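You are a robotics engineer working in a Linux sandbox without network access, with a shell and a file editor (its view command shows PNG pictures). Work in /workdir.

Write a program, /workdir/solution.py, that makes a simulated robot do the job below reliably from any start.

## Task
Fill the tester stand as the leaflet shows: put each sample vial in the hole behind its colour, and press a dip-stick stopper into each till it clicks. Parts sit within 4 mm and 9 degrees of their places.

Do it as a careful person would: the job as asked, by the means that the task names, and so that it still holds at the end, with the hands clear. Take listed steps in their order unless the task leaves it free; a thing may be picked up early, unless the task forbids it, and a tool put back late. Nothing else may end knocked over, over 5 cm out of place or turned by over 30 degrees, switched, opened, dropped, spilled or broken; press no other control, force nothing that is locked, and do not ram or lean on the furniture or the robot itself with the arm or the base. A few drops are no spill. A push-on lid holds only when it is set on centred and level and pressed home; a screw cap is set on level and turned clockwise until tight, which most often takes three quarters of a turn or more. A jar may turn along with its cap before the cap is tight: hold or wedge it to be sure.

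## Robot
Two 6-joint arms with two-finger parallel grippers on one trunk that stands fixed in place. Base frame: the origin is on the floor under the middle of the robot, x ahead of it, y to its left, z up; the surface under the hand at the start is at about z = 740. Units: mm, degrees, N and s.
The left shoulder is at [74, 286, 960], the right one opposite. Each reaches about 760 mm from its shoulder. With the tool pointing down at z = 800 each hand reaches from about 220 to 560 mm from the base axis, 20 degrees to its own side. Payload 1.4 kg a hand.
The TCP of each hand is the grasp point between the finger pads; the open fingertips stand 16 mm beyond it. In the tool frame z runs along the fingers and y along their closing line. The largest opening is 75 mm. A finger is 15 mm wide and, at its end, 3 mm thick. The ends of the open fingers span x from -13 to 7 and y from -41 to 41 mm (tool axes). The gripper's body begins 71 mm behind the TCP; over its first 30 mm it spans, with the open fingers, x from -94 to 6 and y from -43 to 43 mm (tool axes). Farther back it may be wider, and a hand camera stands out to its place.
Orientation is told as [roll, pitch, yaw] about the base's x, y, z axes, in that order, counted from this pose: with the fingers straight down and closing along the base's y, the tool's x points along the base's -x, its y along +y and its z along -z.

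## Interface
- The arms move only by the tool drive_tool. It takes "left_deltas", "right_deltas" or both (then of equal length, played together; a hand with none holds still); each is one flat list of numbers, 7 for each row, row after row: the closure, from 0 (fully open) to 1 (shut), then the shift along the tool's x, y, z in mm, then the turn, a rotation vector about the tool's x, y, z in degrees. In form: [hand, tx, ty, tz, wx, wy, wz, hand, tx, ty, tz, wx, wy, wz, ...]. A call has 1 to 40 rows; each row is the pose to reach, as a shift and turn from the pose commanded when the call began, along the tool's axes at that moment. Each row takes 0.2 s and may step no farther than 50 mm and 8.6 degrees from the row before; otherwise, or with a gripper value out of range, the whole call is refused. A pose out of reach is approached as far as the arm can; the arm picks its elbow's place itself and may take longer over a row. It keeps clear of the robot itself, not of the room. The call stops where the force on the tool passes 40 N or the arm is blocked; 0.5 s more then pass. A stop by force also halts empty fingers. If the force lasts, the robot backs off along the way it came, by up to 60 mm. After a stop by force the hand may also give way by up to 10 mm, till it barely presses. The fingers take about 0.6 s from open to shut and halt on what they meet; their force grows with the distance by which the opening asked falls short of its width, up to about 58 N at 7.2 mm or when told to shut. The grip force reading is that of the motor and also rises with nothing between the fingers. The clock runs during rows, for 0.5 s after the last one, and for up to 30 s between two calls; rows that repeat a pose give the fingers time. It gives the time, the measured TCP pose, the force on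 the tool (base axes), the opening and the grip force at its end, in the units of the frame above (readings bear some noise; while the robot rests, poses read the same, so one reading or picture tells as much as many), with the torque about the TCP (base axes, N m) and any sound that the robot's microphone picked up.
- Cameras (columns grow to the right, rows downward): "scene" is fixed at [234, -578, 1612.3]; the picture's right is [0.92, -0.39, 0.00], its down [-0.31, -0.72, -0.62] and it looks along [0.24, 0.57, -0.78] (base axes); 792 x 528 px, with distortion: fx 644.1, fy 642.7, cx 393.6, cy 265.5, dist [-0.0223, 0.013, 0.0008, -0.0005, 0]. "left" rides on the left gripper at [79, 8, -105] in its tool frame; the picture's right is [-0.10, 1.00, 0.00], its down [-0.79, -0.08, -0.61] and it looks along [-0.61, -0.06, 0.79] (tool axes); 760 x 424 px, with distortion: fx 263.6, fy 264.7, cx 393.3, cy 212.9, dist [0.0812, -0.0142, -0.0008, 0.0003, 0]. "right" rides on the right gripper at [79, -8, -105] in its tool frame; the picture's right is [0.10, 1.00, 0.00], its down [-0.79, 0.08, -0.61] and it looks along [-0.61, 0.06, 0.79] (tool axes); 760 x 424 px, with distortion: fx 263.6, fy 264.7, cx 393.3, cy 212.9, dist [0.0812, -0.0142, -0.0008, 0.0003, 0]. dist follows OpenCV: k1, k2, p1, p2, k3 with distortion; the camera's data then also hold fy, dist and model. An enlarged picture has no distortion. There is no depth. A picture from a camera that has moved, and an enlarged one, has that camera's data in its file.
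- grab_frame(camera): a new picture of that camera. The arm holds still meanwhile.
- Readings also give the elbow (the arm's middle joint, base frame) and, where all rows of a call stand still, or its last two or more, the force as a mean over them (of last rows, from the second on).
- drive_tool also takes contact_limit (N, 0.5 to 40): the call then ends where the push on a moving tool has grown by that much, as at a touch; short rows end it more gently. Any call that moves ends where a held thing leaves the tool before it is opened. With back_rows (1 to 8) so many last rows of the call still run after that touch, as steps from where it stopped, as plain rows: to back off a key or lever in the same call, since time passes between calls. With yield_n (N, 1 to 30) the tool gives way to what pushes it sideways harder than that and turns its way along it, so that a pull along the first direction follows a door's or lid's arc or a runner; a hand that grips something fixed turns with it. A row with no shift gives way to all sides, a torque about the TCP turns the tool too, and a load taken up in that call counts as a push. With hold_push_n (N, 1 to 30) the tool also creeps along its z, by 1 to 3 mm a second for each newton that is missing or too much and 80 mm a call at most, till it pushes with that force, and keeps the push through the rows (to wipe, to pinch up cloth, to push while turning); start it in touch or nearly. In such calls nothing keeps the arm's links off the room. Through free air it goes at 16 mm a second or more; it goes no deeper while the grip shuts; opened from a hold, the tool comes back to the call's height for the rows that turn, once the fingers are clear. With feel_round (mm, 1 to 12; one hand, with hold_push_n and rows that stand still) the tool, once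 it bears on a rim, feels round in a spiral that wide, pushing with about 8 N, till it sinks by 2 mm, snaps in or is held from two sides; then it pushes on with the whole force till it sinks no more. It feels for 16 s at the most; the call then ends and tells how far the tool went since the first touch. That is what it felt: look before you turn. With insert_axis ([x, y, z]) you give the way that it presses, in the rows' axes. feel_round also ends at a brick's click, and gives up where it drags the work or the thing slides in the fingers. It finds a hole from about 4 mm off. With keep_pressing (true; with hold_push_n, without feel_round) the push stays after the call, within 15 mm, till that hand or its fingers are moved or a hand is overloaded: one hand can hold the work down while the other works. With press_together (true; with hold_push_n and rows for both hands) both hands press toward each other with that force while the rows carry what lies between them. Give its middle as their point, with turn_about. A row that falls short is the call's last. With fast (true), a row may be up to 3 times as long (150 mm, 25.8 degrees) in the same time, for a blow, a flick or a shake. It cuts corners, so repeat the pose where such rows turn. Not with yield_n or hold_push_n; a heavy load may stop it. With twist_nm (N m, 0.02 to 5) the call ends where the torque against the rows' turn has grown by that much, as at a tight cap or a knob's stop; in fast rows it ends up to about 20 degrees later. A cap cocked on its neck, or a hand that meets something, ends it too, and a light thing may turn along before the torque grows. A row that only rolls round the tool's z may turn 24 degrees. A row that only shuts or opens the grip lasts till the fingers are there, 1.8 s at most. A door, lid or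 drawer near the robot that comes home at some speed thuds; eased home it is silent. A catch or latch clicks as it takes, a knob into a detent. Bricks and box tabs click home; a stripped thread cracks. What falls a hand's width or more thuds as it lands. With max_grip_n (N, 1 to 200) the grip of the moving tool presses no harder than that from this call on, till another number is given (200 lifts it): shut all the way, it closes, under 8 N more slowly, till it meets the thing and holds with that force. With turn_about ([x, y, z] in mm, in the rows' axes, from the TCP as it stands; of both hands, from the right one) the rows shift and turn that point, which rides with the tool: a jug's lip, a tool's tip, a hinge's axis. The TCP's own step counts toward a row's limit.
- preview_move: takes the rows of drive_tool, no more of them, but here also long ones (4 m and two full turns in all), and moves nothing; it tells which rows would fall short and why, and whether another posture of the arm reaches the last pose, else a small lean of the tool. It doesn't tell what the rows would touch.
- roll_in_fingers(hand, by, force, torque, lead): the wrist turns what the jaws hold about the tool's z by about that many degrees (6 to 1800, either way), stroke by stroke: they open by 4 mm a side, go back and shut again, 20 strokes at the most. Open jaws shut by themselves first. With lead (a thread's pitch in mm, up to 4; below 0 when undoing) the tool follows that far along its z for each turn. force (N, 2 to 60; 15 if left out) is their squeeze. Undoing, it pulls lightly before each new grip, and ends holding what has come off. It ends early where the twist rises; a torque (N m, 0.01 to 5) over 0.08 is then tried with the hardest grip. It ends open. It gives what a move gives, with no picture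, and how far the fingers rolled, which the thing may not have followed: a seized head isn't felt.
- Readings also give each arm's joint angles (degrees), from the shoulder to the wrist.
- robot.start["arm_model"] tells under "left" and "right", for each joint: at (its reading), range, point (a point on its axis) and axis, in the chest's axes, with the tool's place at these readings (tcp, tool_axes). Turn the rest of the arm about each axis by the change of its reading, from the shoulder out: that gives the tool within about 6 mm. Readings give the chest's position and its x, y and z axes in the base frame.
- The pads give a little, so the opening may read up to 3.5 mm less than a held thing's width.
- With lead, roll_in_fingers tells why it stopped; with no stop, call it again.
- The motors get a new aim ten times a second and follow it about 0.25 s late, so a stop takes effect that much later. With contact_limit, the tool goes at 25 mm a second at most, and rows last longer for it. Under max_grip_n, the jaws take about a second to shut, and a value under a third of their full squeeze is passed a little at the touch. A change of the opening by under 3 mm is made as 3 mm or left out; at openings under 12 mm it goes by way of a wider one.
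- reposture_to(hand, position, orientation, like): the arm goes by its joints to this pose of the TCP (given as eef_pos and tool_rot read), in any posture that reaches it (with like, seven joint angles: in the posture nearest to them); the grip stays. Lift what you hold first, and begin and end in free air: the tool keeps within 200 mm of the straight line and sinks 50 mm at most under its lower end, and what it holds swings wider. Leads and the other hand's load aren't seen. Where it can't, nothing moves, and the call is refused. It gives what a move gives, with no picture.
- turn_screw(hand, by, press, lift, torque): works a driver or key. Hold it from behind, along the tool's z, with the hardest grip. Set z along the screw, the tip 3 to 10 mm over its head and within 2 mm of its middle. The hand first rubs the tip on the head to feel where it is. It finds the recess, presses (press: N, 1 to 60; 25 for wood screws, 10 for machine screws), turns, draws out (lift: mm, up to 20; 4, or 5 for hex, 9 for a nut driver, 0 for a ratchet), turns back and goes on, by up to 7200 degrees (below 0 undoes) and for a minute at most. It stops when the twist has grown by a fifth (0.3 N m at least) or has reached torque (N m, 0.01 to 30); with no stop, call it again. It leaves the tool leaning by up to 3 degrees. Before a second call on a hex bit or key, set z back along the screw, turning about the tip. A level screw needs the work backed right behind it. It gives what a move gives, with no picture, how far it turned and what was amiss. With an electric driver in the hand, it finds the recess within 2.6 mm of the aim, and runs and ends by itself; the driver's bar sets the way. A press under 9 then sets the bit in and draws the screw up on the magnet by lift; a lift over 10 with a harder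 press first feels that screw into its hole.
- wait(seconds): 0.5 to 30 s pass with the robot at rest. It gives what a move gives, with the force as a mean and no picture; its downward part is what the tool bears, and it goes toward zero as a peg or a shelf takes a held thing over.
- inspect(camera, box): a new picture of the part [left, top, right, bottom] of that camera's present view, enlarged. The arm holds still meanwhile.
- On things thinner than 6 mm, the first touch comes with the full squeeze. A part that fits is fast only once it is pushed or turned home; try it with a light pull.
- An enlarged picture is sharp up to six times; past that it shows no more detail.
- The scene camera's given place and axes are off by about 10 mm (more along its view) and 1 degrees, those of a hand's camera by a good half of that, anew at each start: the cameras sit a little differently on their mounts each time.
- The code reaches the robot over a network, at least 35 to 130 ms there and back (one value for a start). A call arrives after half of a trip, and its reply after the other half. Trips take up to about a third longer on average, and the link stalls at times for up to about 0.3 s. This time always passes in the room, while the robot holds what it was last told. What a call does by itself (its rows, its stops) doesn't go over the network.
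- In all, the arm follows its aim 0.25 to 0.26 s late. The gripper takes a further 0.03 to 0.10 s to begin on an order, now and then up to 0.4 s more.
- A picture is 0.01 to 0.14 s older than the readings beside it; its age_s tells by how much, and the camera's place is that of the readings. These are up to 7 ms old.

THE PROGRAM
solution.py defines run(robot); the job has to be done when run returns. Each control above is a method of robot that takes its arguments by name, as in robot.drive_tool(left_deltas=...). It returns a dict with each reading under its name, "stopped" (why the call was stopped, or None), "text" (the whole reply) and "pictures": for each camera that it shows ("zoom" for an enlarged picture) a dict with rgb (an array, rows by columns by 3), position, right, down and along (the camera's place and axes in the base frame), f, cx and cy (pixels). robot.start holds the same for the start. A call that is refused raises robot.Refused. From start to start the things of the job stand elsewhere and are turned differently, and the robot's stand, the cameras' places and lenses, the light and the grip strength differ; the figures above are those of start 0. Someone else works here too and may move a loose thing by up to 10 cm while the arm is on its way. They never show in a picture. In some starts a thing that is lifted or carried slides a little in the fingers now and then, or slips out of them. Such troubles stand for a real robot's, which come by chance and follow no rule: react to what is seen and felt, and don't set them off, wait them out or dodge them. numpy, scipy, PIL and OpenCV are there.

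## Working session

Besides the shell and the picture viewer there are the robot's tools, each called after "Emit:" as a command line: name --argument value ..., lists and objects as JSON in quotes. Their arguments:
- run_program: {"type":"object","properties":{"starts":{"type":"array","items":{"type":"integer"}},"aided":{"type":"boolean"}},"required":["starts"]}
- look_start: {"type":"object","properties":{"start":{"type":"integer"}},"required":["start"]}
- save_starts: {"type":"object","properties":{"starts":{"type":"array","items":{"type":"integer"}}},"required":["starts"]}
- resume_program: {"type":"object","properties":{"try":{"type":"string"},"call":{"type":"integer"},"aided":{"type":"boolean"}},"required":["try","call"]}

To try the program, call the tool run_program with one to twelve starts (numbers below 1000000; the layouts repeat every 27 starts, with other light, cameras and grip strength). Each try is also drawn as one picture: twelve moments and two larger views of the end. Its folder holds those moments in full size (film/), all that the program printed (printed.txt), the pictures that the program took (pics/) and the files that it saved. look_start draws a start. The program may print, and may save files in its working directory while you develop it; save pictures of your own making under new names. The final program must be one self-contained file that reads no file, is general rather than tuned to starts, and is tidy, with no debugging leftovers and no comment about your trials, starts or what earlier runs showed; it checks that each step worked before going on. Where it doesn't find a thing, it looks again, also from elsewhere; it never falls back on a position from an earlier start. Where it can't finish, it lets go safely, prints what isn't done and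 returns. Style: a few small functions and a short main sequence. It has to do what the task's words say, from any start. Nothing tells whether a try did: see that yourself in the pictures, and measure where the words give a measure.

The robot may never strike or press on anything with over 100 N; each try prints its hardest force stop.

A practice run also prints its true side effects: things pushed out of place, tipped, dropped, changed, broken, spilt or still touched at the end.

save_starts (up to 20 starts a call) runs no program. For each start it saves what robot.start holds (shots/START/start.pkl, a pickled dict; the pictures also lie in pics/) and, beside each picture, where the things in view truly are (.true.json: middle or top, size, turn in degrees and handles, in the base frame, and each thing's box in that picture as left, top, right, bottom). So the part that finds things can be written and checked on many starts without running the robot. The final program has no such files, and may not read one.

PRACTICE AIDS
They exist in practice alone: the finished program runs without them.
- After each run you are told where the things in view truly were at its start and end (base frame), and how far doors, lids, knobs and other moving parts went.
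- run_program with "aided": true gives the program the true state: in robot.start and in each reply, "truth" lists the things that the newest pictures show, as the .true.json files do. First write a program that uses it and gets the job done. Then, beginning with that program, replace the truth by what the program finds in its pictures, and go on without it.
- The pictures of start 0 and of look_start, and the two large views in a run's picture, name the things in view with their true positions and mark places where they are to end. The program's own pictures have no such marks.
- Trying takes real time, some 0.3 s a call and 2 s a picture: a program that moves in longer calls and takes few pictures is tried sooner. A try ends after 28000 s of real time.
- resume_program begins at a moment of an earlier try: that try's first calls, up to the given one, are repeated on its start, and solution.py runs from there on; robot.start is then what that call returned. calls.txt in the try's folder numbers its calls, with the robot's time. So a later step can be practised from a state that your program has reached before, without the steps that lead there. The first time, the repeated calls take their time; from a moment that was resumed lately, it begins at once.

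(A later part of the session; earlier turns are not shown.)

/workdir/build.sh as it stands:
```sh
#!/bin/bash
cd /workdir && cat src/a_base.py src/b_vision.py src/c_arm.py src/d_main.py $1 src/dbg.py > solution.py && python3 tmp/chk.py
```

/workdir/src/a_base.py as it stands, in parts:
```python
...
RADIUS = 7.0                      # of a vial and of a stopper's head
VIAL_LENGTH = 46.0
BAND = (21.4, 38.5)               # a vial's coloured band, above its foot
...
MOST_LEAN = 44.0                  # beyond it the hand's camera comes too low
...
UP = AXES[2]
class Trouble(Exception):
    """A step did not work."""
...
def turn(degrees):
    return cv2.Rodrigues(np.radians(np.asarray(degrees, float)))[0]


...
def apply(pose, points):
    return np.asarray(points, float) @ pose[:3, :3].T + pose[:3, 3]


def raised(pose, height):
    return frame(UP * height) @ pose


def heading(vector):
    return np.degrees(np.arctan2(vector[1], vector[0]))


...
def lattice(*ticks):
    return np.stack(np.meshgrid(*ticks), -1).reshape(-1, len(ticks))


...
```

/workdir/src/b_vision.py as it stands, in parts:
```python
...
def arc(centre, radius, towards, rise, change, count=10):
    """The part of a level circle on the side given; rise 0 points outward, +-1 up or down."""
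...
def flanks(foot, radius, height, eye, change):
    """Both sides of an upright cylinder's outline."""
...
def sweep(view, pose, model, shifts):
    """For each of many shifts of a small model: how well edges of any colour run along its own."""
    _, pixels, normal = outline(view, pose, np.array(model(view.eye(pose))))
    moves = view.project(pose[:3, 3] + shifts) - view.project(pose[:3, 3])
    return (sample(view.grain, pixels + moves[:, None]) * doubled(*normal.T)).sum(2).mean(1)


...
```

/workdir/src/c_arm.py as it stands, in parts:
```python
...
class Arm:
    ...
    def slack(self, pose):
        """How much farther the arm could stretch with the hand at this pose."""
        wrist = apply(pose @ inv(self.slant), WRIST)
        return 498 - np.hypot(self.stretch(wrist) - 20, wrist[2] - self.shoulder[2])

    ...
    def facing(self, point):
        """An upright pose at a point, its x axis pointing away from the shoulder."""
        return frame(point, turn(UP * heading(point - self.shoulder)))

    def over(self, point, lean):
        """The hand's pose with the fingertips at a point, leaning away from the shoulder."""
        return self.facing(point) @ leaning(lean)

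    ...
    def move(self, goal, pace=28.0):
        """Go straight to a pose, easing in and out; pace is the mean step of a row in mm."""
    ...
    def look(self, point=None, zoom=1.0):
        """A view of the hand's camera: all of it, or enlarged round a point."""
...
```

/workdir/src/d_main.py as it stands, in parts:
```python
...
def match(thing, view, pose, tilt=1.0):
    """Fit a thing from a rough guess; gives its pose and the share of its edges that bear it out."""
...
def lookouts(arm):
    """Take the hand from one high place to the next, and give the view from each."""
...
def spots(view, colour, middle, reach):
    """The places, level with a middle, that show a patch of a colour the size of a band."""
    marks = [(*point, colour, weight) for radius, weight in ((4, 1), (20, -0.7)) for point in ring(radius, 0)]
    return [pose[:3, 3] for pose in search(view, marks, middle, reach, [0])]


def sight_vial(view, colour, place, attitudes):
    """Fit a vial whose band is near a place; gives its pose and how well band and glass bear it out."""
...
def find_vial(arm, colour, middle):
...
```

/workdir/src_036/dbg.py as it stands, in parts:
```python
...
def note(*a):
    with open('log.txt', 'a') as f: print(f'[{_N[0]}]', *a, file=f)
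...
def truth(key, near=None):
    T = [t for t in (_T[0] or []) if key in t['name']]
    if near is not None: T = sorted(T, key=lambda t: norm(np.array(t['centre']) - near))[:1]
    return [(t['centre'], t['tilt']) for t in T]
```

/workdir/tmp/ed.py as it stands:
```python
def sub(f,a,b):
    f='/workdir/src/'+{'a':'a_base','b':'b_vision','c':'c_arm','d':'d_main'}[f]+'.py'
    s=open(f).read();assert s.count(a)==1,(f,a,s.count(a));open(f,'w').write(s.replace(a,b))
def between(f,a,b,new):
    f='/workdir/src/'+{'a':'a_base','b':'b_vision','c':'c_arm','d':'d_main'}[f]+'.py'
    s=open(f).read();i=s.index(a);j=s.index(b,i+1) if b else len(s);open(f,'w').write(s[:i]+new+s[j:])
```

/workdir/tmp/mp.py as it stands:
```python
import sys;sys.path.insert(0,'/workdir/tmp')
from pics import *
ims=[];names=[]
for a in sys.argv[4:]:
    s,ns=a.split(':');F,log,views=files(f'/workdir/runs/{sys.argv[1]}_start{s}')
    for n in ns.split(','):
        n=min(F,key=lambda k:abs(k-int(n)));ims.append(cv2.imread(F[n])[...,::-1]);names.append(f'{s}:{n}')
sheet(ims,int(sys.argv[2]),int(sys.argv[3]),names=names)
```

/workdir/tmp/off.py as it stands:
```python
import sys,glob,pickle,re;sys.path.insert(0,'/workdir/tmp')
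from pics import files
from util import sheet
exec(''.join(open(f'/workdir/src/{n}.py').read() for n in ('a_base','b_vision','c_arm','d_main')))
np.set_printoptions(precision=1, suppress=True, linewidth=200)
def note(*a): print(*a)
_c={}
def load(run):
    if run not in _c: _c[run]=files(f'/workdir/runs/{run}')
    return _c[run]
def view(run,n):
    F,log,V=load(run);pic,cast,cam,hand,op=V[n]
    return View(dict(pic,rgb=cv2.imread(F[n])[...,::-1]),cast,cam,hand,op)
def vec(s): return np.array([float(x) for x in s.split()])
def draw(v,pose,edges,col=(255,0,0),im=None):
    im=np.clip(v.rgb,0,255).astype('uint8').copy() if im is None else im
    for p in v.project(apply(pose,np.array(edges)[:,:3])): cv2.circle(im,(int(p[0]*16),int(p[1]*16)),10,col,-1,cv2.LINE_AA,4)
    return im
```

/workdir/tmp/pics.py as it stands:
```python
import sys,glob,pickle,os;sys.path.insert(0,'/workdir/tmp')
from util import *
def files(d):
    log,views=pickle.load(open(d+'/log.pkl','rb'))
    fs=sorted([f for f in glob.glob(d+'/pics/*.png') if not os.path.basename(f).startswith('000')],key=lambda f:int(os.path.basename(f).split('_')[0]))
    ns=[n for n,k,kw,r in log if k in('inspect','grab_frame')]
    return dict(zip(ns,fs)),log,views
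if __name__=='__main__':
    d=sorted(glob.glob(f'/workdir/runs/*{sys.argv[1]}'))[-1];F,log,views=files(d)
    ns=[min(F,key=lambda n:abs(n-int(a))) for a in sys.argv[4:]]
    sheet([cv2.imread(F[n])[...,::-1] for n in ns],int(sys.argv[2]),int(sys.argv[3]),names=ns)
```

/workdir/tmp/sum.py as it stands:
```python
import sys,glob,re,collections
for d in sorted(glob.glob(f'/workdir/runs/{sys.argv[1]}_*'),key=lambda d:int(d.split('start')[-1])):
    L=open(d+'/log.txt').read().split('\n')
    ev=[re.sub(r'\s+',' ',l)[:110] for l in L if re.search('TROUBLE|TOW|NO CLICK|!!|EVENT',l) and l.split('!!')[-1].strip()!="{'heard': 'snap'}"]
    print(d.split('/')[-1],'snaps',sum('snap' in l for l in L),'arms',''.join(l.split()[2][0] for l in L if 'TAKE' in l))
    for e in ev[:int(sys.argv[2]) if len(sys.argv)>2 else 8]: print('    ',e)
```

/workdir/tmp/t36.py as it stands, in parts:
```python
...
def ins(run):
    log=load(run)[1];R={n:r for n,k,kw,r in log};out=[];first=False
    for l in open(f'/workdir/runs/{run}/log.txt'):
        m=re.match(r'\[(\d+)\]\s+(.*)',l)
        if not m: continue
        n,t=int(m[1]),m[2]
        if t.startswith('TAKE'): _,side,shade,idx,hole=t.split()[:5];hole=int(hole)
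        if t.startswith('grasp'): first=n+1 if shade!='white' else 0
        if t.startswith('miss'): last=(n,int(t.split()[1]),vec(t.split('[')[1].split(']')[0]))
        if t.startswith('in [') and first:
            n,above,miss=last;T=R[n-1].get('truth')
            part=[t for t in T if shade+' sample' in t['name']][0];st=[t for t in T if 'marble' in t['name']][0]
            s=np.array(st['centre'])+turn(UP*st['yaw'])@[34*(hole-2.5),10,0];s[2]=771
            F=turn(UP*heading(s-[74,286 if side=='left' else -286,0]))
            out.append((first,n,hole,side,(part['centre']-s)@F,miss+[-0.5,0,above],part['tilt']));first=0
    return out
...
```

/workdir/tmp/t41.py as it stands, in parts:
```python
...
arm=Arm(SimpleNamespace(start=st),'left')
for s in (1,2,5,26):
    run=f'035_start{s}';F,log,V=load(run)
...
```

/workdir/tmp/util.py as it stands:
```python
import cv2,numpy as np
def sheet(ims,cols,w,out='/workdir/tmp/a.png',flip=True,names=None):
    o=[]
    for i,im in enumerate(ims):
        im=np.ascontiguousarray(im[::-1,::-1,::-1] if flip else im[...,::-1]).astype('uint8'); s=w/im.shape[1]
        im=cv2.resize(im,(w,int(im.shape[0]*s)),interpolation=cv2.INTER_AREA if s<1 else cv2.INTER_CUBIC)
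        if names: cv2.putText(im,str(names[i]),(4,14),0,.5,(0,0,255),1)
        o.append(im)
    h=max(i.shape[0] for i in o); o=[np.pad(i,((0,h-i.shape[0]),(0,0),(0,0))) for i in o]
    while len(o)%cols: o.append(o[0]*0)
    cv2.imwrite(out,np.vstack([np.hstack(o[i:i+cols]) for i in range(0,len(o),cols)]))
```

```bash
cd /workdir && cat > tmp/e41.py <<'EOF'
exec(open('/workdir/tmp/ed.py').read())
between('d','def find_vial','def holding','''def find_vial(arm, colour, middle):
    """Look for a loose vial from afar, and at each likely patch of its colour from three sides."""
    attitudes = [turn(UP * yaw) @ turn([0, tilt, 0]) for tilt, yaw in lattice((20, 55, 90, 125), range(0, 360, 45))]
    for view in lookouts(arm):
        for place in [place for place in spots(view, colour, middle, 250)[:3]
                      if sight_vial(arm.look(place, 5), colour, place, attitudes)[1] > 0.5]:
            fits = []
            for shift in ((-70, 90, 120), (-20, 0, 120), (-70, -90, 120)):
                arm.move(arm.over(apply(arm.facing(place), shift), 5))
                fits.append(sight_vial(arm.look(place, 4), colour, place, attitudes))
                note('  loose', colour, round(fits[-1][1], 2), place, apply(fits[-1][0], UP * 23), fits[-1][0][:3, 2], truth(colour + ' sample'))
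            pose, quality = max(fits, key=lambda found: found[1])
            if quality > 0.75:
                return pose
    raise Trouble(f"the {colour} vial was not found")


''')
between('d','        axes = arm.facing(vial','    if not options','''        _, closing, fingers, _ = (inv(arm.facing(vial[:3, 3])) @ hand)[:3].T
        swing, roll = abs(heading(np.cross(closing, UP))), abs(np.degrees(np.arcsin(closing[2])))
        lean = heading([-fingers[2], fingers @ np.cross(closing, UP)])
        if swing < 100 and roll < 25 and -20 < lean < MOST_LEAN and arm.slack(raised(hand, 40)) > 0:
            cost = abs(angle - 30) / 2 if 0 < angle <= 50 else 100
            options.append((cost + 0.2 * swing + roll + 0.3 * abs(lean - 10), pose, angle))
''')
EOF
python3 tmp/e41.py && ./build.sh tmp/x_rescue.py && sed -i 's/for s in (1,2,5,26)/for s in (1,26)/' tmp/t41.py && python3 tmp/t41.py | tail -8
```

```text
1 111 orange q 0.81 d [ 2.3 -4.8  0.2] tilt 1 0 30 [ -1.9 -28.9  -0.3] 1.7s
1 113 yellow q 0.92 d [-0.   0.2  0.4] tilt 118 118 -110 [-84.2  -8.2   1.7] 1.8s
1 115 orange q 0.90 d [ 0.6 -4.2  1. ] tilt 1 0 30 [  2.  -28.7  -0.3] 1.8s
1 117 blue q 0.94 d [ 0.2 -1.4  1.5] tilt 89 90 -80 [-55.1  -9.    1.6] 1.8s
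26 110 blue q 0.96 d [ 4.7  2.4 -2.6] tilt 0 0 30 [  0.5 -30.4  -0.2] 1.7s
26 112 purple q 0.85 d [ 2.6 -0.4 -6.9] tilt 91 90 -80 [ 25.4 -10.6  -0.1] 1.9s
26 114 blue q 0.97 d [-0.2 -0.3 -2.6] tilt 1 0 30 [  0.6 -30.9  -0.2] 1.9s
1.0
```

Emit:
run_program --starts '[1,5,26]' --aided true

```text
start 1: the program ran to its end; ended at 463 s after 385 calls; force stops 0; side effects: none; picture: runs/037_start1/film.png
truly, at the start (base frame, mm): marble tester stand middle [555.0, 32.0, 753.0], turned -75.0 degrees; pink sample vial middle [500.0, 255.0, 768.0], turned -76.0 degrees; green sample vial middle [473.0, 209.0, 768.0], turned -76.0 degrees; yellow sample vial middle [491.0, 292.0, 768.0], turned -76.0 degrees; purple sample vial middle [454.0, 283.0, 768.0], turned -76.0 degrees; orange sample vial middle [509.0, 218.0, 768.0], turned -76.0 degrees; blue sample vial middle [463.0, 246.0, 768.0], turned -76.0 degrees; dip-stick stopper middle [469.0, -135.0, 772.0], turned -86.0 degrees; dip-stick stopper middle [471.0, -172.0, 772.0], turned -86.0 degrees; dip-stick stopper middle [474.0, -210.0, 772.0], turned -86.0 degrees; dip-stick stopper middle [507.0, -132.0, 772.0], turned -86.0 degrees; dip-stick stopper middle [509.0, -170.0, 772.0], turned -86.0 degrees; dip-stick stopper middle [512.0, -208.0, 772.0], turned -86.0 degrees; yellow roll-on bottle middle [495.0, -410.0, 773.0], turned -90.0 degrees; purple roll-on bottle middle [495.0, -354.0, 773.0], turned -90.0 degrees; blue roll-on bottle middle [495.0, -298.0, 773.0], turned -90.0 degrees
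truly, at the end (base frame, mm): marble tester stand middle [555.0, 32.0, 753.0], turned -75.0 degrees; pink sample vial middle [543.0, 117.0, 771.0], turned -91.0 degrees; green sample vial middle [551.0, 84.0, 771.0], turned -92.0 degrees; yellow sample vial middle [291.0, 397.0, 747.0], turned 16.0 degrees; purple sample vial middle [569.0, 19.0, 771.0], turned -103.0 degrees; orange sample vial middle [578.0, -14.0, 771.0], turned -98.0 degrees; blue sample vial middle [587.0, -46.0, 771.0], turned -103.0 degrees; dip-stick stopper middle [469.0, -135.0, 772.0], turned -86.0 degrees; dip-stick stopper middle [471.0, -172.0, 772.0], turned -86.0 degrees; dip-stick stopper middle [474.0, -210.0, 772.0], turned -86.0 degrees; dip-stick stopper middle [507.0, -132.0, 772.0], turned -86.0 degrees; dip-stick stopper middle [509.0, -170.0, 772.0], turned -86.0 degrees; dip-stick stopper middle [512.0, -208.0, 772.0], turned -86.0 degrees; purple roll-on bottle middle [495.0, -354.0, 773.0], turned -90.0 degrees; yellow roll-on bottle middle [495.0, -410.0, 773.0], turned -90.0 degrees; blue roll-on bottle middle [495.0, -298.0, 773.0], turned -90.0 degrees

start 5: the program ran to its end; ended at 712 s after 565 calls; force stops 0; side effects: none; picture: runs/037_start5/film.png
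truly, at the start (base frame, mm): marble tester stand middle [530.0, 18.0, 753.0], turned 52.0 degrees; pink sample vial middle [503.0, 211.0, 768.0], turned -85.0 degrees; green sample vial middle [468.0, 170.0, 768.0], turned -85.0 degrees; yellow sample vial middle [499.0, 249.0, 768.0], turned -85.0 degrees; purple sample vial middle [462.0, 246.0, 768.0], turned -85.0 degrees; orange sample vial middle [506.0, 173.0, 768.0], turned -85.0 degrees; blue sample vial middle [465.0, 208.0, 768.0], turned -85.0 degrees; dip-stick stopper middle [485.0, -167.0, 772.0], turned -77.0 degrees; dip-stick stopper middle [494.0, -204.0, 772.0], turned -77.0 degrees; dip-stick stopper middle [502.0, -241.0, 772.0], turned -77.0 degrees; dip-stick stopper middle [522.0, -159.0, 772.0], turned -77.0 degrees; dip-stick stopper middle [531.0, -196.0, 772.0], turned -77.0 degrees; dip-stick stopper middle [539.0, -233.0, 772.0], turned -77.0 degrees; yellow roll-on bottle middle [445.0, -460.0, 773.0], turned -90.0 degrees; purple roll-on bottle middle [445.0, -404.0, 773.0], turned -90.0 degrees; blue roll-on bottle middle [445.0, -348.0, 773.0], turned -90.0 degrees
truly, at the end (base frame, mm): marble tester stand middle [530.0, 18.0, 753.0], turned 52.0 degrees; pink sample vial middle [470.0, -42.0, 771.0], turned -110.0 degrees; green sample vial middle [491.0, -15.0, 771.0], turned -105.0 degrees; yellow sample vial middle [219.0, 370.0, 747.0], turned -37.0 degrees; purple sample vial middle [532.0, 38.0, 771.0], turned -105.0 degrees; orange sample vial middle [553.0, 65.0, 771.0], turned -92.0 degrees; blue sample vial middle [574.0, 92.0, 771.0], turned -95.0 degrees; dip-stick stopper middle [485.0, -167.0, 772.0], turned -77.0 degrees; dip-stick stopper middle [494.0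, -204.0, 772.0], turned -77.0 degrees; dip-stick stopper middle [502.0, -241.0, 772.0], turned -77.0 degrees; dip-stick stopper middle [522.0, -159.0, 772.0], turned -77.0 degrees; dip-stick stopper middle [531.0, -196.0, 772.0], turned -77.0 degrees; dip-stick stopper middle [539.0, -233.0, 772.0], turned -77.0 degrees; blue roll-on bottle middle [445.0, -348.0, 773.0], turned -90.0 degrees; purple roll-on bottle middle [445.0, -404.0, 773.0], turned -90.0 degrees; yellow roll-on bottle middle [445.0, -460.0, 773.0], turned -90.0 degrees

start 26: the program ran to its end; ended at 524 s after 473 calls; force stops 0; side effects: none; picture: runs/037_start26/film.png
truly, at the start (base frame, mm): marble tester stand middle [514.0, 97.0, 753.0], turned -147.0 degrees; pink sample vial middle [462.0, 287.0, 768.0], turned -125.0 degrees; green sample vial middle [409.0, 278.0, 768.0], turned -125.0 degrees; yellow sample vial middle [484.0, 318.0, 768.0], turned -125.0 degrees; purple sample vial middle [453.0, 340.0, 768.0], turned -125.0 degrees; orange sample vial middle [440.0, 256.0, 768.0], turned -125.0 degrees; blue sample vial middle [431.0, 309.0, 768.0], turned -125.0 degrees; dip-stick stopper middle [477.0, -58.0, 772.0], turned -59.0 degrees; dip-stick stopper middle [497.0, -91.0, 772.0], turned -59.0 degrees; dip-stick stopper middle [517.0, -123.0, 772.0], turned -59.0 degrees; dip-stick stopper middle [510.0, -38.0, 772.0], turned -59.0 degrees; dip-stick stopper middle [529.0, -71.0, 772.0], turned -59.0 degrees; dip-stick stopper middle [549.0, -103.0, 772.0], turned -59.0 degrees; yellow roll-on bottle middle [495.0, -360.0, 773.0], turned -90.0 degrees; purple roll-on bottle middle [495.0, -304.0, 773.0], turned -90.0 degrees; green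 roll-on bottle middle [555.0, -360.0, 773.0], turned -90.0 degrees
truly, at the end (base frame, mm): marble tester stand middle [514.0, 97.0, 753.0], turned -147.0 degrees; pink sample vial middle [591.0, 135.0, 771.0], turned -141.0 degrees; green sample vial middle [562.0, 117.0, 771.0], turned -141.0 degrees; yellow sample vial middle [533.0, 98.0, 771.0], turned -150.0 degrees; purple sample vial middle [505.0, 80.0, 771.0], turned -157.0 degrees; orange sample vial middle [434.0, 263.0, 779.0], turned -125.0 degrees; blue sample vial middle [449.0, 43.0, 771.0], turned -159.0 degrees; dip-stick stopper middle [477.0, -58.0, 772.0], turned -59.0 degrees; dip-stick stopper middle [497.0, -91.0, 772.0], turned -59.0 degrees; dip-stick stopper middle [517.0, -123.0, 772.0], turned -59.0 degrees; dip-stick stopper middle [510.0, -38.0, 772.0], turned -59.0 degrees; dip-stick stopper middle [529.0, -71.0, 772.0], turned -59.0 degrees; dip-stick stopper middle [549.0, -103.0, 772.0], turned -59.0 degrees; vial block middle [445.0, 298.0, 748.0], turned -125.0 degrees; yellow roll-on bottle middle [495.0, -360.0, 773.0], turned -90.0 degrees; purple roll-on bottle middle [495.0, -304.0, 773.0], turned -90.0 degrees
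```

```bash
cd /workdir && python3 tmp/sum.py 037 40
```

```text
037_start1 snaps 0 arms lllll
     [59] EVENT vial 5 0.74 [ 0.3 -0.6 -1.3]
     [196] EVENT dropped yellow [([476.0, 296.0, 779.0], 0)]
     [207] EVENT vial 2 0.78 [-1.3 1.6 -2.3]
     [207] EVENT restored yellow [([476.0, 296.0, 779.0], 0)]
     [228] EVENT dropped yellow [([443.0, 288.0, 779.0], 0)]
     [234] EVENT vial 5 0.87 [-0.9 0.6 1. ]
     [234] EVENT restored yellow [([443.0, 288.0, 779.0], 0)]
     [254] EVENT dropped yellow [([466.0, 295.0, 763.0], 90)]
     [268] EVENT pick yellow 100 [([466.0, 295.0, 763.0], 90)]
     [270] TROUBLE the yellow vial was lost from sight
     [273] EVENT dropped yellow [([466.0, 295.0, 763.0], 90)]
     [293] EVENT pick yellow 100 [([466.0, 295.0, 763.0], 90)]
     [319] EVENT pick yellow 50 [([291.0, 397.0, 747.0], 90)]
     [332] TROUBLE something is in the way
     [337] EVENT dropped yellow [([291.0, 397.0, 747.0], 90)]
     [384] TROUBLE the fallen vial is out of reach
037_start5 snaps 0 arms lllll
     [188] EVENT dropped yellow [([490.0, 232.0, 763.0], 90)]
     [202] EVENT pick yellow -80 [([490.0, 232.0, 763.0], 90)]
     [235] EVENT pick yellow 50 [([281.0, 398.0, 747.0], 90)]
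     [236] !! {'stopped': 'stopped in row 27 (left hand): the arm was blocked (forearm on something outside); the c
     [236] TROUBLE something is in the way
     [239] EVENT dropped yellow [([281.0, 398.0, 747.0], 90)]
     [263] EVENT pick yellow -80 [([281.0, 398.0, 747.0], 90)]
     [283] TROUBLE the part is not in the fingers
     [286] EVENT dropped yellow [([281.0, 398.0, 747.0], 90)]
     [337] EVENT pick yellow 100 [([281.0, 398.0, 747.0], 90)]
     [371] EVENT pick yellow 50 [([289.0, 394.0, 747.0], 90)]
     [372] !! {'stopped': 'stopped in row 10 (left hand): the arm was blocked; the commanded pose is now the measur
     [372] TROUBLE something is in the way
     [375] EVENT dropped yellow [([289.0, 394.0, 747.0], 90)]
     [444] EVENT pick yellow -80 [([289.0, 394.0, 747.0], 90)]
     [477] EVENT pick yellow 50 [([283.0, 396.0, 747.0], 90)]
     [480] TROUBLE something is in the way
     [483] EVENT dropped yellow [([283.0, 396.0, 747.0], 90)]
     [558] EVENT pick yellow -80 [([283.0, 396.0, 747.0], 90)]
     [562] TROUBLE the yellow vial was lost from sight
037_start26 snaps 0 arms lllll
     [198] EVENT dropped orange [([434.0, 263.0, 779.0], 0)]
     [209] EVENT vial 5 0.96 [0.7 5.2 5.2]
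     [211] EVENT vial 5 0.0 [0. 0. 0.]
     [222] EVENT pick orange 95 [([434.0, 263.0, 779.0], 0)]
     [242] TROUBLE the part is not in the fingers
     [272] TROUBLE the vial block was not found
     [300] EVENT dropped orange [([434.0, 263.0, 779.0], 0)]
     [311] EVENT vial 5 0.96 [0.6 5.2 5.4]
     [313] EVENT vial 5 0.0 [0. 0. 0.]
     [324] EVENT pick orange 85 [([434.0, 263.0, 779.0], 0)]
     [336] TROUBLE the orange vial was lost from sight
     [346] EVENT dropped orange [([434.0, 263.0, 779.0], 0)]
     [377] EVENT vial 5 0.96 [1.2 5.4 4.7]
     [379] EVENT vial 5 0.0 [0. 0. 0.]
     [390] EVENT pick orange -70 [([434.0, 263.0, 779.0], 0)]
     [402] TROUBLE the orange vial was lost from sight
     [432] EVENT dropped orange [([434.0, 263.0, 779.0], 0)]
     [443] EVENT vial 5 0.96 [0.7 5.2 5.5]
     [445] EVENT vial 5 0.0 [0. 0. 0.]
     [456] EVENT pick orange 90 [([434.0, 263.0, 779.0], 0)]
     [470] TROUBLE the orange vial was lost from sight
```

```bash
cd /workdir && f(){ awk -v a=$2 -v b=$3 '{n=substr($1,2)+0; if(n>=a&&n<=b)print}' runs/037_start$1/log.txt | sed 's/  */ /g; s/\([0-9]\.[0-9]\)[0-9]\{5,\}/\1/g' | cut -c1-190; }; f 1 256 333; echo; f 5 225 236; echo; f 26 212 245; python3 tmp/mp.py 037 3 600 1:270,321,329,331 26:213,214,218,220,222
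```

```text
[257] find left vial block 0.93 [490.2 236.2 744.3] [ 0.8 0. -0.4] [ 0.1 -0. 0. ] 100.5
[264] loose yellow 0.66 [532.3 23.4 769.4] [515.5 56.8 810.5] [-0.1 1. -0.2] [([466.0, 295.0, 763.0], 90)]
[266] loose yellow 0.71 [532.3 23.4 769.4] [521.5 34.4 801.2] [-0.2 1. -0. ] [([466.0, 295.0, 763.0], 90)]
[268] loose yellow 0.76 [532.3 23.4 769.4] [521.5 37.5 785.1] [ 0. -1. 0.2] [([466.0, 295.0, 763.0], 90)]
[268] EVENT pick yellow 100 [([466.0, 295.0, 763.0], 90)]
[270] miss 125 0.41 [-16.5 -24.3 -25.6] 15.1 [ 0.2 0.2 -1.9] [ 28.5 50. 0. 46.7 63.5 71.6 -57.7]
[270] TROUBLE the yellow vial was lost from sight
[273] find left vial block 0.94 [490.2 236.3 744.6] [ 1. 0.1 -0.6] [-0. 0. 0.] 100.5
[273] EVENT dropped yellow [([466.0, 295.0, 763.0], 90)]
[276] find left vial block 0.94 [490.2 236.2 744.6] [ 0.8 0.1 -0.3] [-0. 0. 0.] 100.5
[283] loose yellow 0.66 [529.2 26.2 769.5] [514.9 57.2 811. ] [-0.1 0.9 -0.3] [([466.0, 295.0, 763.0], 90)]
[285] loose yellow 0.72 [529.2 26.2 769.5] [518.8 35.6 807.7] [-0.1 1. -0.3] [([466.0, 295.0, 763.0], 90)]
[287] loose yellow 0.68 [529.2 26.2 769.5] [534.3 15.3 772.8] [-0.2 1. -0. ] [([466.0, 295.0, 763.0], 90)]
[289] loose yellow 0.87 [487.2 287.2 769.5] [460.9 294.2 763.4] [ 0.8 0.6 -0. ] [([466.0, 295.0, 763.0], 90)]
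[291] loose yellow 0.88 [487.2 287.2 769.5] [466.1 291.6 763.9] [ 0.8 0.6 -0.1] [([466.0, 295.0, 763.0], 90)]
[293] loose yellow 0.89 [487.2 287.2 769.5] [472.3 285.1 762.8] [ 0.8 0.6 -0. ] [([466.0, 295.0, 763.0], 90)]
[293] EVENT pick yellow 100 [([466.0, 295.0, 763.0], 90)]
[295] miss 125 0.91 [ 2.5 -8.6 0.7] 2.2 [ 0. 0.4 -1.7] [ 0.8 37.9 0. 71.5 65. 98. 36.5]
[297] miss 70 0.91 [ 4.1 -1.6 1.5] 0.3 [-0.3 0.5 -2.2] [ 0.2 38.6 0. 82.8 51.6 99.2 36.7]
[299] miss 35 0.88 [ 2.1 -0.6 2.5] 0.4 [-0.4 0.5 -2.8] [ 0. 40.6 0. 87.6 44.8 99.2 36.6]
[301] miss 20 0.85 [0.2 0.5 0.5] 0.2 [-0.2 0.5 -2.6] [ 0.1 41.6 0. 90. 41.1 99.6 36.6]
[303] miss 10 0.73 [ 0.7 -0.1 1.3] 30.0 [-0.2 0.5 -2.7] [ 0.1 42.6 0. 90.8 39.3 99.7 36.6]
[305] miss 5 0.9 [ 3.7 -0.4 2.2] 27.3 [ 0.1 0.4 -1.9] [-6. 70.5 0. 46. 78.1 83.3 25.7]
[307] miss 0 0.84 [-0.1 3.5 -7.1] 1.8 [ 0.2 0.1 -0.9] [-0.6 44.6 0. 91.9 37.1 98.7 36.6]
[309] miss 0 0.82 [-0.2 2.4 -3.9] 1.1 [ 0.8 -0.2 0.2] [ 0.3 43.5 0. 93. 36.9 100.1 37.9]
[314] lay 130 [0.9 0.2 0.7] [-0.6 -0.5 -0.6] [([290.0, 394.0, 860.0], 43)]
[315] lay 40 [1. 0.7 2.4] [0. 0.1 0.1] [([290.0, 395.0, 772.0], 43)]
[316] lay 14 [-0.1 5.8 9.9] [-0.7 0.6 6.4] [([289.0, 398.0, 758.0], 56)]
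[319] EVENT pick yellow 50 [([291.0, 397.0, 747.0], 90)]
[321] miss 125 0.9 [-4.4 -1.3 12.1] 3.5 [ 0.6 -0.2 0. ] [-53.5 26.4 0. 112.1 68.4 62.1 44. ]
[323] miss 70 0.89 [5.3 5.3 0.4] 0.5 [ 0.4 -0.3 -0.6] [-52.2 38.7 0. 111.1 58.7 62.6 41.8]
[325] miss 35 0.91 [3.7 2.1 0.1] 0.3 [ 0.2 -0.6 -1. ] [-52.4 43.5 0. 113. 52. 63. 41.6]
[327] miss 20 0.92 [2.9 1.8 0.8] 0.4 [-0.3 -0.6 -1.3] [-52.5 45.4 0. 113.7 49. 63.3 41.6]
[329] miss 10 0.92 [1.8 1.8 1.5] 1.0 [-0.6 -0.5 -1.6] [-52.8 47.1 0. 113.8 47.4 63.4 41.5]
[331] miss 5 0.91 [0.3 1.8 6.2] 0.2 [-0.6 -0.5 -2.6] [-53.3 48.2 0. 113.2 48.1 62.7 40.4]
[332] TROUBLE something is in the way

[225] lay 14 [-1. 0.5 0.3] [-0.2 -0.3 0.4] [([281.0, 399.0, 763.0], 94)]
[226] lay 11 [-0.7 0.7 -0.3] [-0.7 0.9 1.2] [([281.0, 399.0, 760.0], 94)]
[227] lay 8 [-1.9 0.4 -0.1] [ 0.3 -0.5 -0.1] [([280.0, 398.0, 757.0], 94)]
[228] lay 5 [-1.7 0.2 -0.1] [0.5 0.6 0.7] [([280.0, 398.0, 754.0], 94)]
[229] lay 2 [-0.8 0.2 -1.1] [0. 0.2 0.7] [([281.0, 398.0, 750.0], 94)]
[230] lay -1 [-0.6 0.4 0.1] [-1.1 0.3 3.5] [([281.0, 399.0, 748.0], 94)]
[231] lay -4 [-0.6 0.4 2.9] [-1.4 -0.7 6.9] [([281.0, 399.0, 748.0], 94)]
[232] lay -7 [-0.6 0.5 5.6] [-1.9 -0.9 11.5] [([281.0, 399.0, 748.0], 94)]
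[235] EVENT pick yellow 50 [([281.0, 398.0, 747.0], 90)]
[236] !! {'stopped': 'stopped in row 27 (left hand): the arm was blocked (forearm on something outside); the commanded pose is now the measured one'}
[236] TROUBLE something is in the way

[218] loose orange 0.7 [470.3 85.9 758.6] [462.7 93.3 772.4] [-0.6 -0.7 -0.3] [([434.0, 263.0, 779.0], 0)]
[220] loose orange 0.77 [470.3 85.9 758.6] [443.2 87.8 799.2] [0.8 0.6 0.1] [([434.0, 263.0, 779.0], 0)]
[222] loose orange 0.65 [470.3 85.9 758.6] [433.5 80.4 796.2] [0.8 0.6 0.2] [([434.0, 263.0, 779.0], 0)]
[222] EVENT pick orange 95 [([434.0, 263.0, 779.0], 0)]
[224] miss 125 0.66 [ 0.2 5.3 -17.2] 13.5 [ 0.7 0.4 -1.5] [25.5 42.5 0. 55.3 78.6 96.2 58.6]
[226] miss 70 0.66 [-2. -0.1 3.5] 1.0 [ 0.4 0.5 -1.4] [22. 53.4 0. 46.9 83. 85.3 53.9]
[228] miss 35 0.65 [ 0.4 1.5 10.2] 0.4 [ 0.1 0.4 -2.1] [21.7 54.7 0. 52.6 76.2 85. 53.6]
[230] miss 20 0.65 [0.4 2.6 6. ] 0.3 [ 0.3 0.2 -2.2] [21.9 55.6 0. 56.5 71.6 85. 53.6]
[232] miss 10 0.66 [0.7 3. 4. ] 0.3 [ 0.1 -0.2 -2.3] [22. 56.3 0. 58.7 68.6 85. 53.7]
[234] miss 5 0.64 [0.8 0.2 2.7] 0.6 [-0.1 -0.1 -2.6] [22.5 57. 0. 59.2 67.2 85. 53.7]
[236] miss 0 0.63 [0.3 0.2 1.5] 0.5 [-0.1 -0.1 -2.3] [22.7 57. 0. 60.9 65.3 85.2 53.9]
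[238] miss 0 0.68 [-1.3 -0.3 -0.2] 30.4 [ 0.1 -0.2 -1.9] [22.6 57.3 0. 60.9 65.4 85. 53.9]
[242] TROUBLE the part is not in the fingers
[245] find left vial block 0.38 [523.4 -65.9 744.6] [-0.6 0.6 1.5] [ 0.9 0. -0. ] -59.6
```

View /workdir/tmp/a.png

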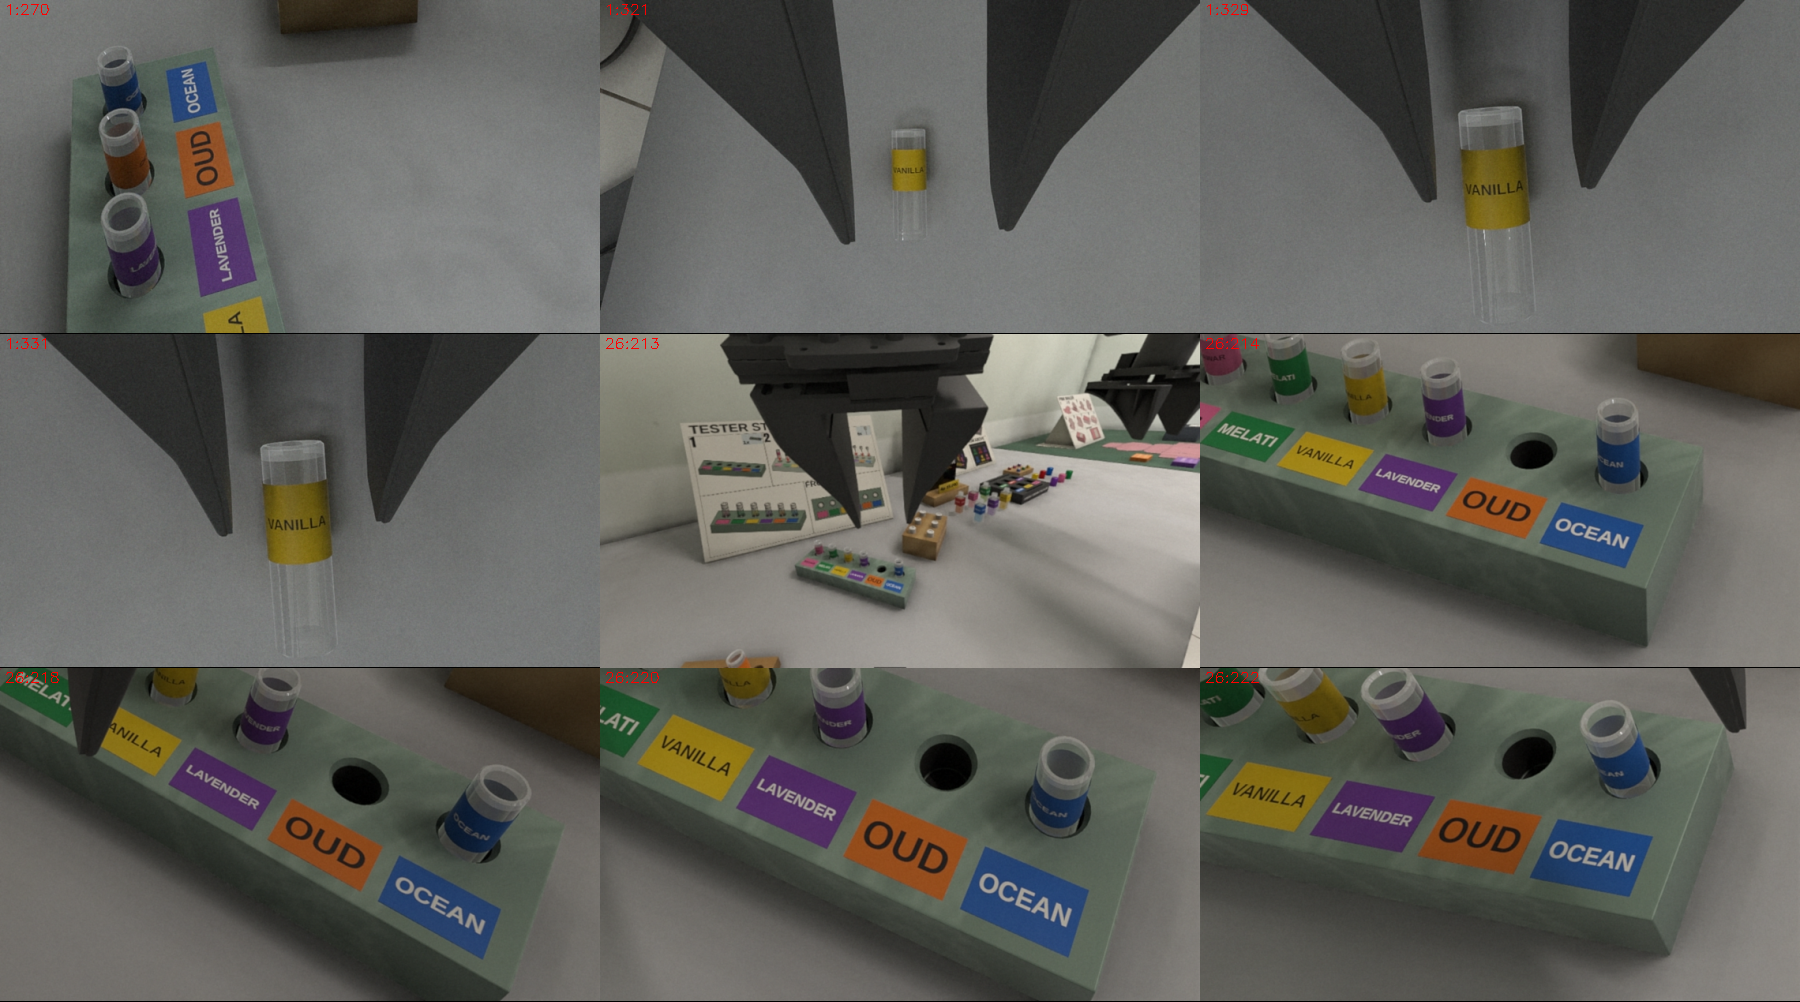

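```bash
cd /workdir && cat > tmp/t42.py <<'EOF'
exec(open('/workdir/tmp/off.py').read())
import json
st=pickle.load(open('/workdir/shots/1/start.pkl','rb'))
m=st['arm_model']['left']
for k in ('at','range','point','axis'): print(k,m[k])
out=[]
for s in range(27):
    T={}
    for f in glob.glob(f'/workdir/shots/{s}/**/*.true.json',recursive=True):
        d=json.load(open(f))
        for t in (d if isinstance(d,list) else d.get('things',[])): T[t['name']]=t
    P=np.array([t.get('centre',t.get('middle')) for n,t in T.items() if 'sample' in n])
    if len(P): r=norm(P[:,:2]-[74,286],axis=1); out.append((s,int(r.min()),int(r.max()),int(P[:,1].max())))
print(out)
EOF
python3 tmp/t42.py; python3 tmp/mp.py 037 3 600 1:301,303,309 5:216,218,277
```

```text
at [-36.28, 4.51, 0.0, 103.8, 71.28, 90.39, -36.28]
range [[-148.0, 173.0], [-88.0, 118.0], [0.0, 0.0], [2.0, 175.0], [-88.0, 88.0], [2.0, 178.0], [-118.0, 118.0]]
point [[60.0, 300.0, -40.9], [76.1, 311.8, 0.0], [76.1, 311.8, 0.0], [92.9, 324.1, 263.2], [295.6, 472.9, 243.2], [327.8, 496.6, 169.5], [296.1, 473.5, 133.9]]
axis [[0.0, 0.0, -1.0], [-0.5917, 0.8062, 0.0], [0.0, 0.0, 0.0], [-0.5917, 0.8062, 0.0], [-0.5917, 0.8062, 0.0], [0.8061, 0.5917, 0.0073], [-0.0019, -0.0098, 1.0]]
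[(0, 394, 475, 218), (1, 380, 440, 292), (2, 492, 537, 295), (3, 446, 509, 142), (4, 406, 461, 219), (5, 390, 446, 249), (6, 465, 509, 314), (7, 410, 467, 223), (8, 403, 449, 222), (9, 462, 532, 285), (10, 340, 399, 254), (11, 457, 508, 269), (12, 375, 428, 229), (13, 489, 567, 152), (14, 403, 447, 288), (15, 430, 490, 226), (16, 388, 470, 219), (17, 477, 531, 172), (18, 410, 477, 291), (19, 405, 477, 183), (20, 296, 381, 185), (21, 425, 471, 273), (22, 462, 504, 272), (23, 449, 530, 231), (24, 431, 472, 270), (25, 443, 483, 228), (26, 335, 411, 340)]
```

View /workdir/tmp/a.png

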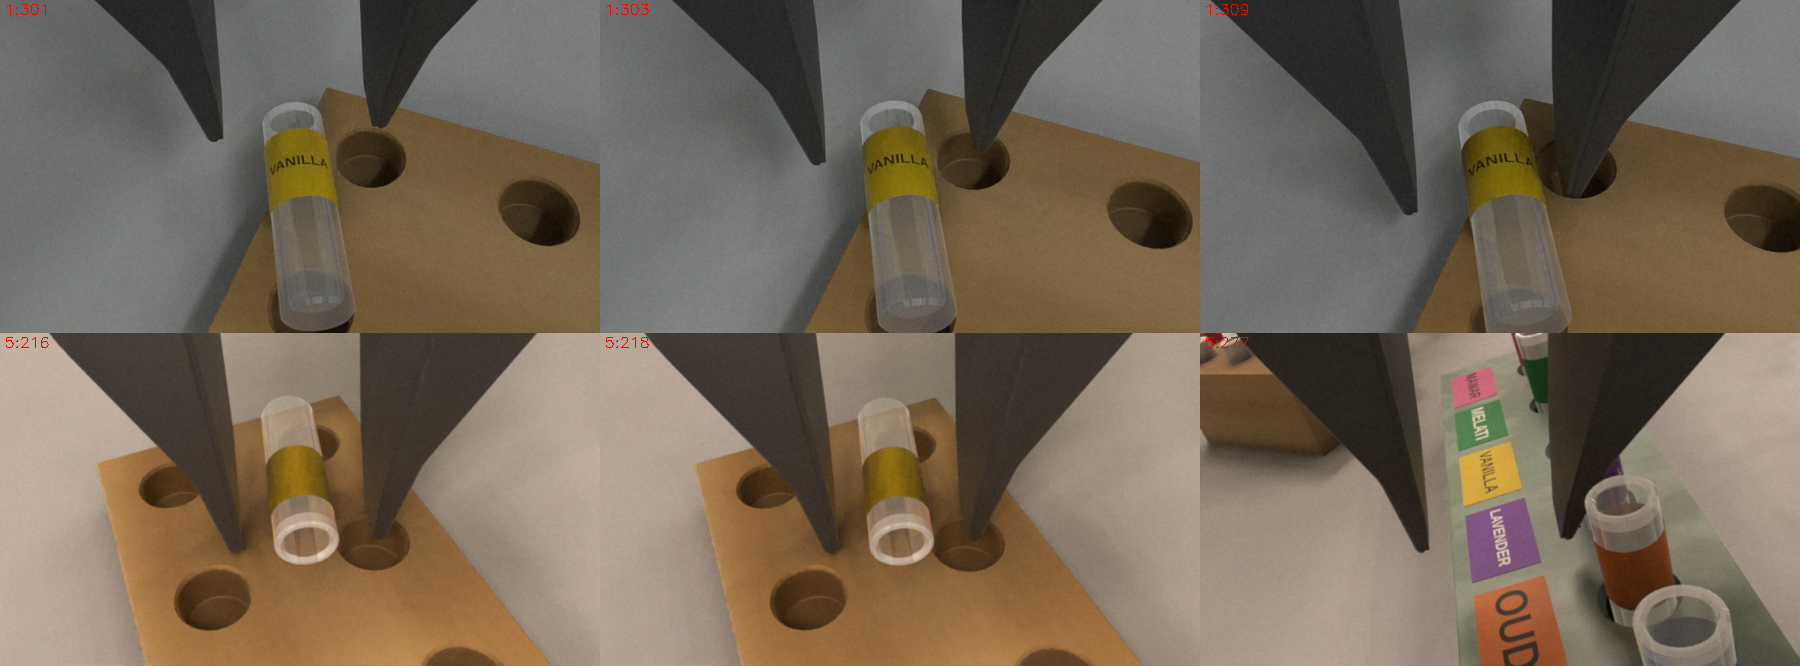

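```bash
cd /workdir && cat > tmp/t43.py <<'EOF'
exec(open('/workdir/tmp/off.py').read())
att=[turn(UP * yaw) @ turn([0, tilt, 0]) for tilt, yaw in lattice((20, 55, 90, 125), range(0, 360, 45))]
def mouth(eye): return sum([arc(UP * VIAL_LENGTH, RADIUS, side * eye, 1, [], 20) for side in (-1, 1)],[])
def foot(eye): return flanks(np.zeros(3), RADIUS, BAND[0], eye, [])
rows=[]
for s in (1,5,26):
    run=f'037_start{s}'
    for l in open(f'/workdir/runs/{run}/log.txt'):
        m=re.match(r'\[(\d+)\] +loose (\w+) \S+ \[(.*?)\].*\[\(\[(.*?)\]',l)
        if not m: continue
        n,c,place,t=int(m[1]),m[2],vec(m[3]),vec(m[4].replace(',',' '))
        v=view(run,n);pose,q=sight_vial(v,c,place,att)
        J=lattice(*[(-0.6, 0, 0.6)] * 3)
        g=[sweep(v,pose,f,J).max() for f in (glass,mouth,foot)]
        rows.append((norm(place-t)<60,round(2*q-g[0],2),*np.round(g,2)))
for k in (0,1):
    R=np.array([r[1:] for r in rows if r[0]==k]);np.set_printoptions(precision=2);print(k,len(R));print(np.percentile(R,[0,10,50,90,100],axis=0))
EOF
python3 tmp/t43.py
```

```text
0 72
[[0.59 0.46 0.   0.35]
 [0.67 0.61 0.35 0.61]
 [0.72 0.66 0.52 0.71]
 [0.78 0.77 0.77 0.78]
 [0.83 0.86 0.96 0.9 ]]
1 15
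[[0.91 0.7  0.58 0.61]
 [0.93 0.73 0.64 0.62]
 [1.   0.77 0.69 0.72]
 [1.   0.82 0.8  0.91]
 [1.   0.86 0.88 0.97]]
```

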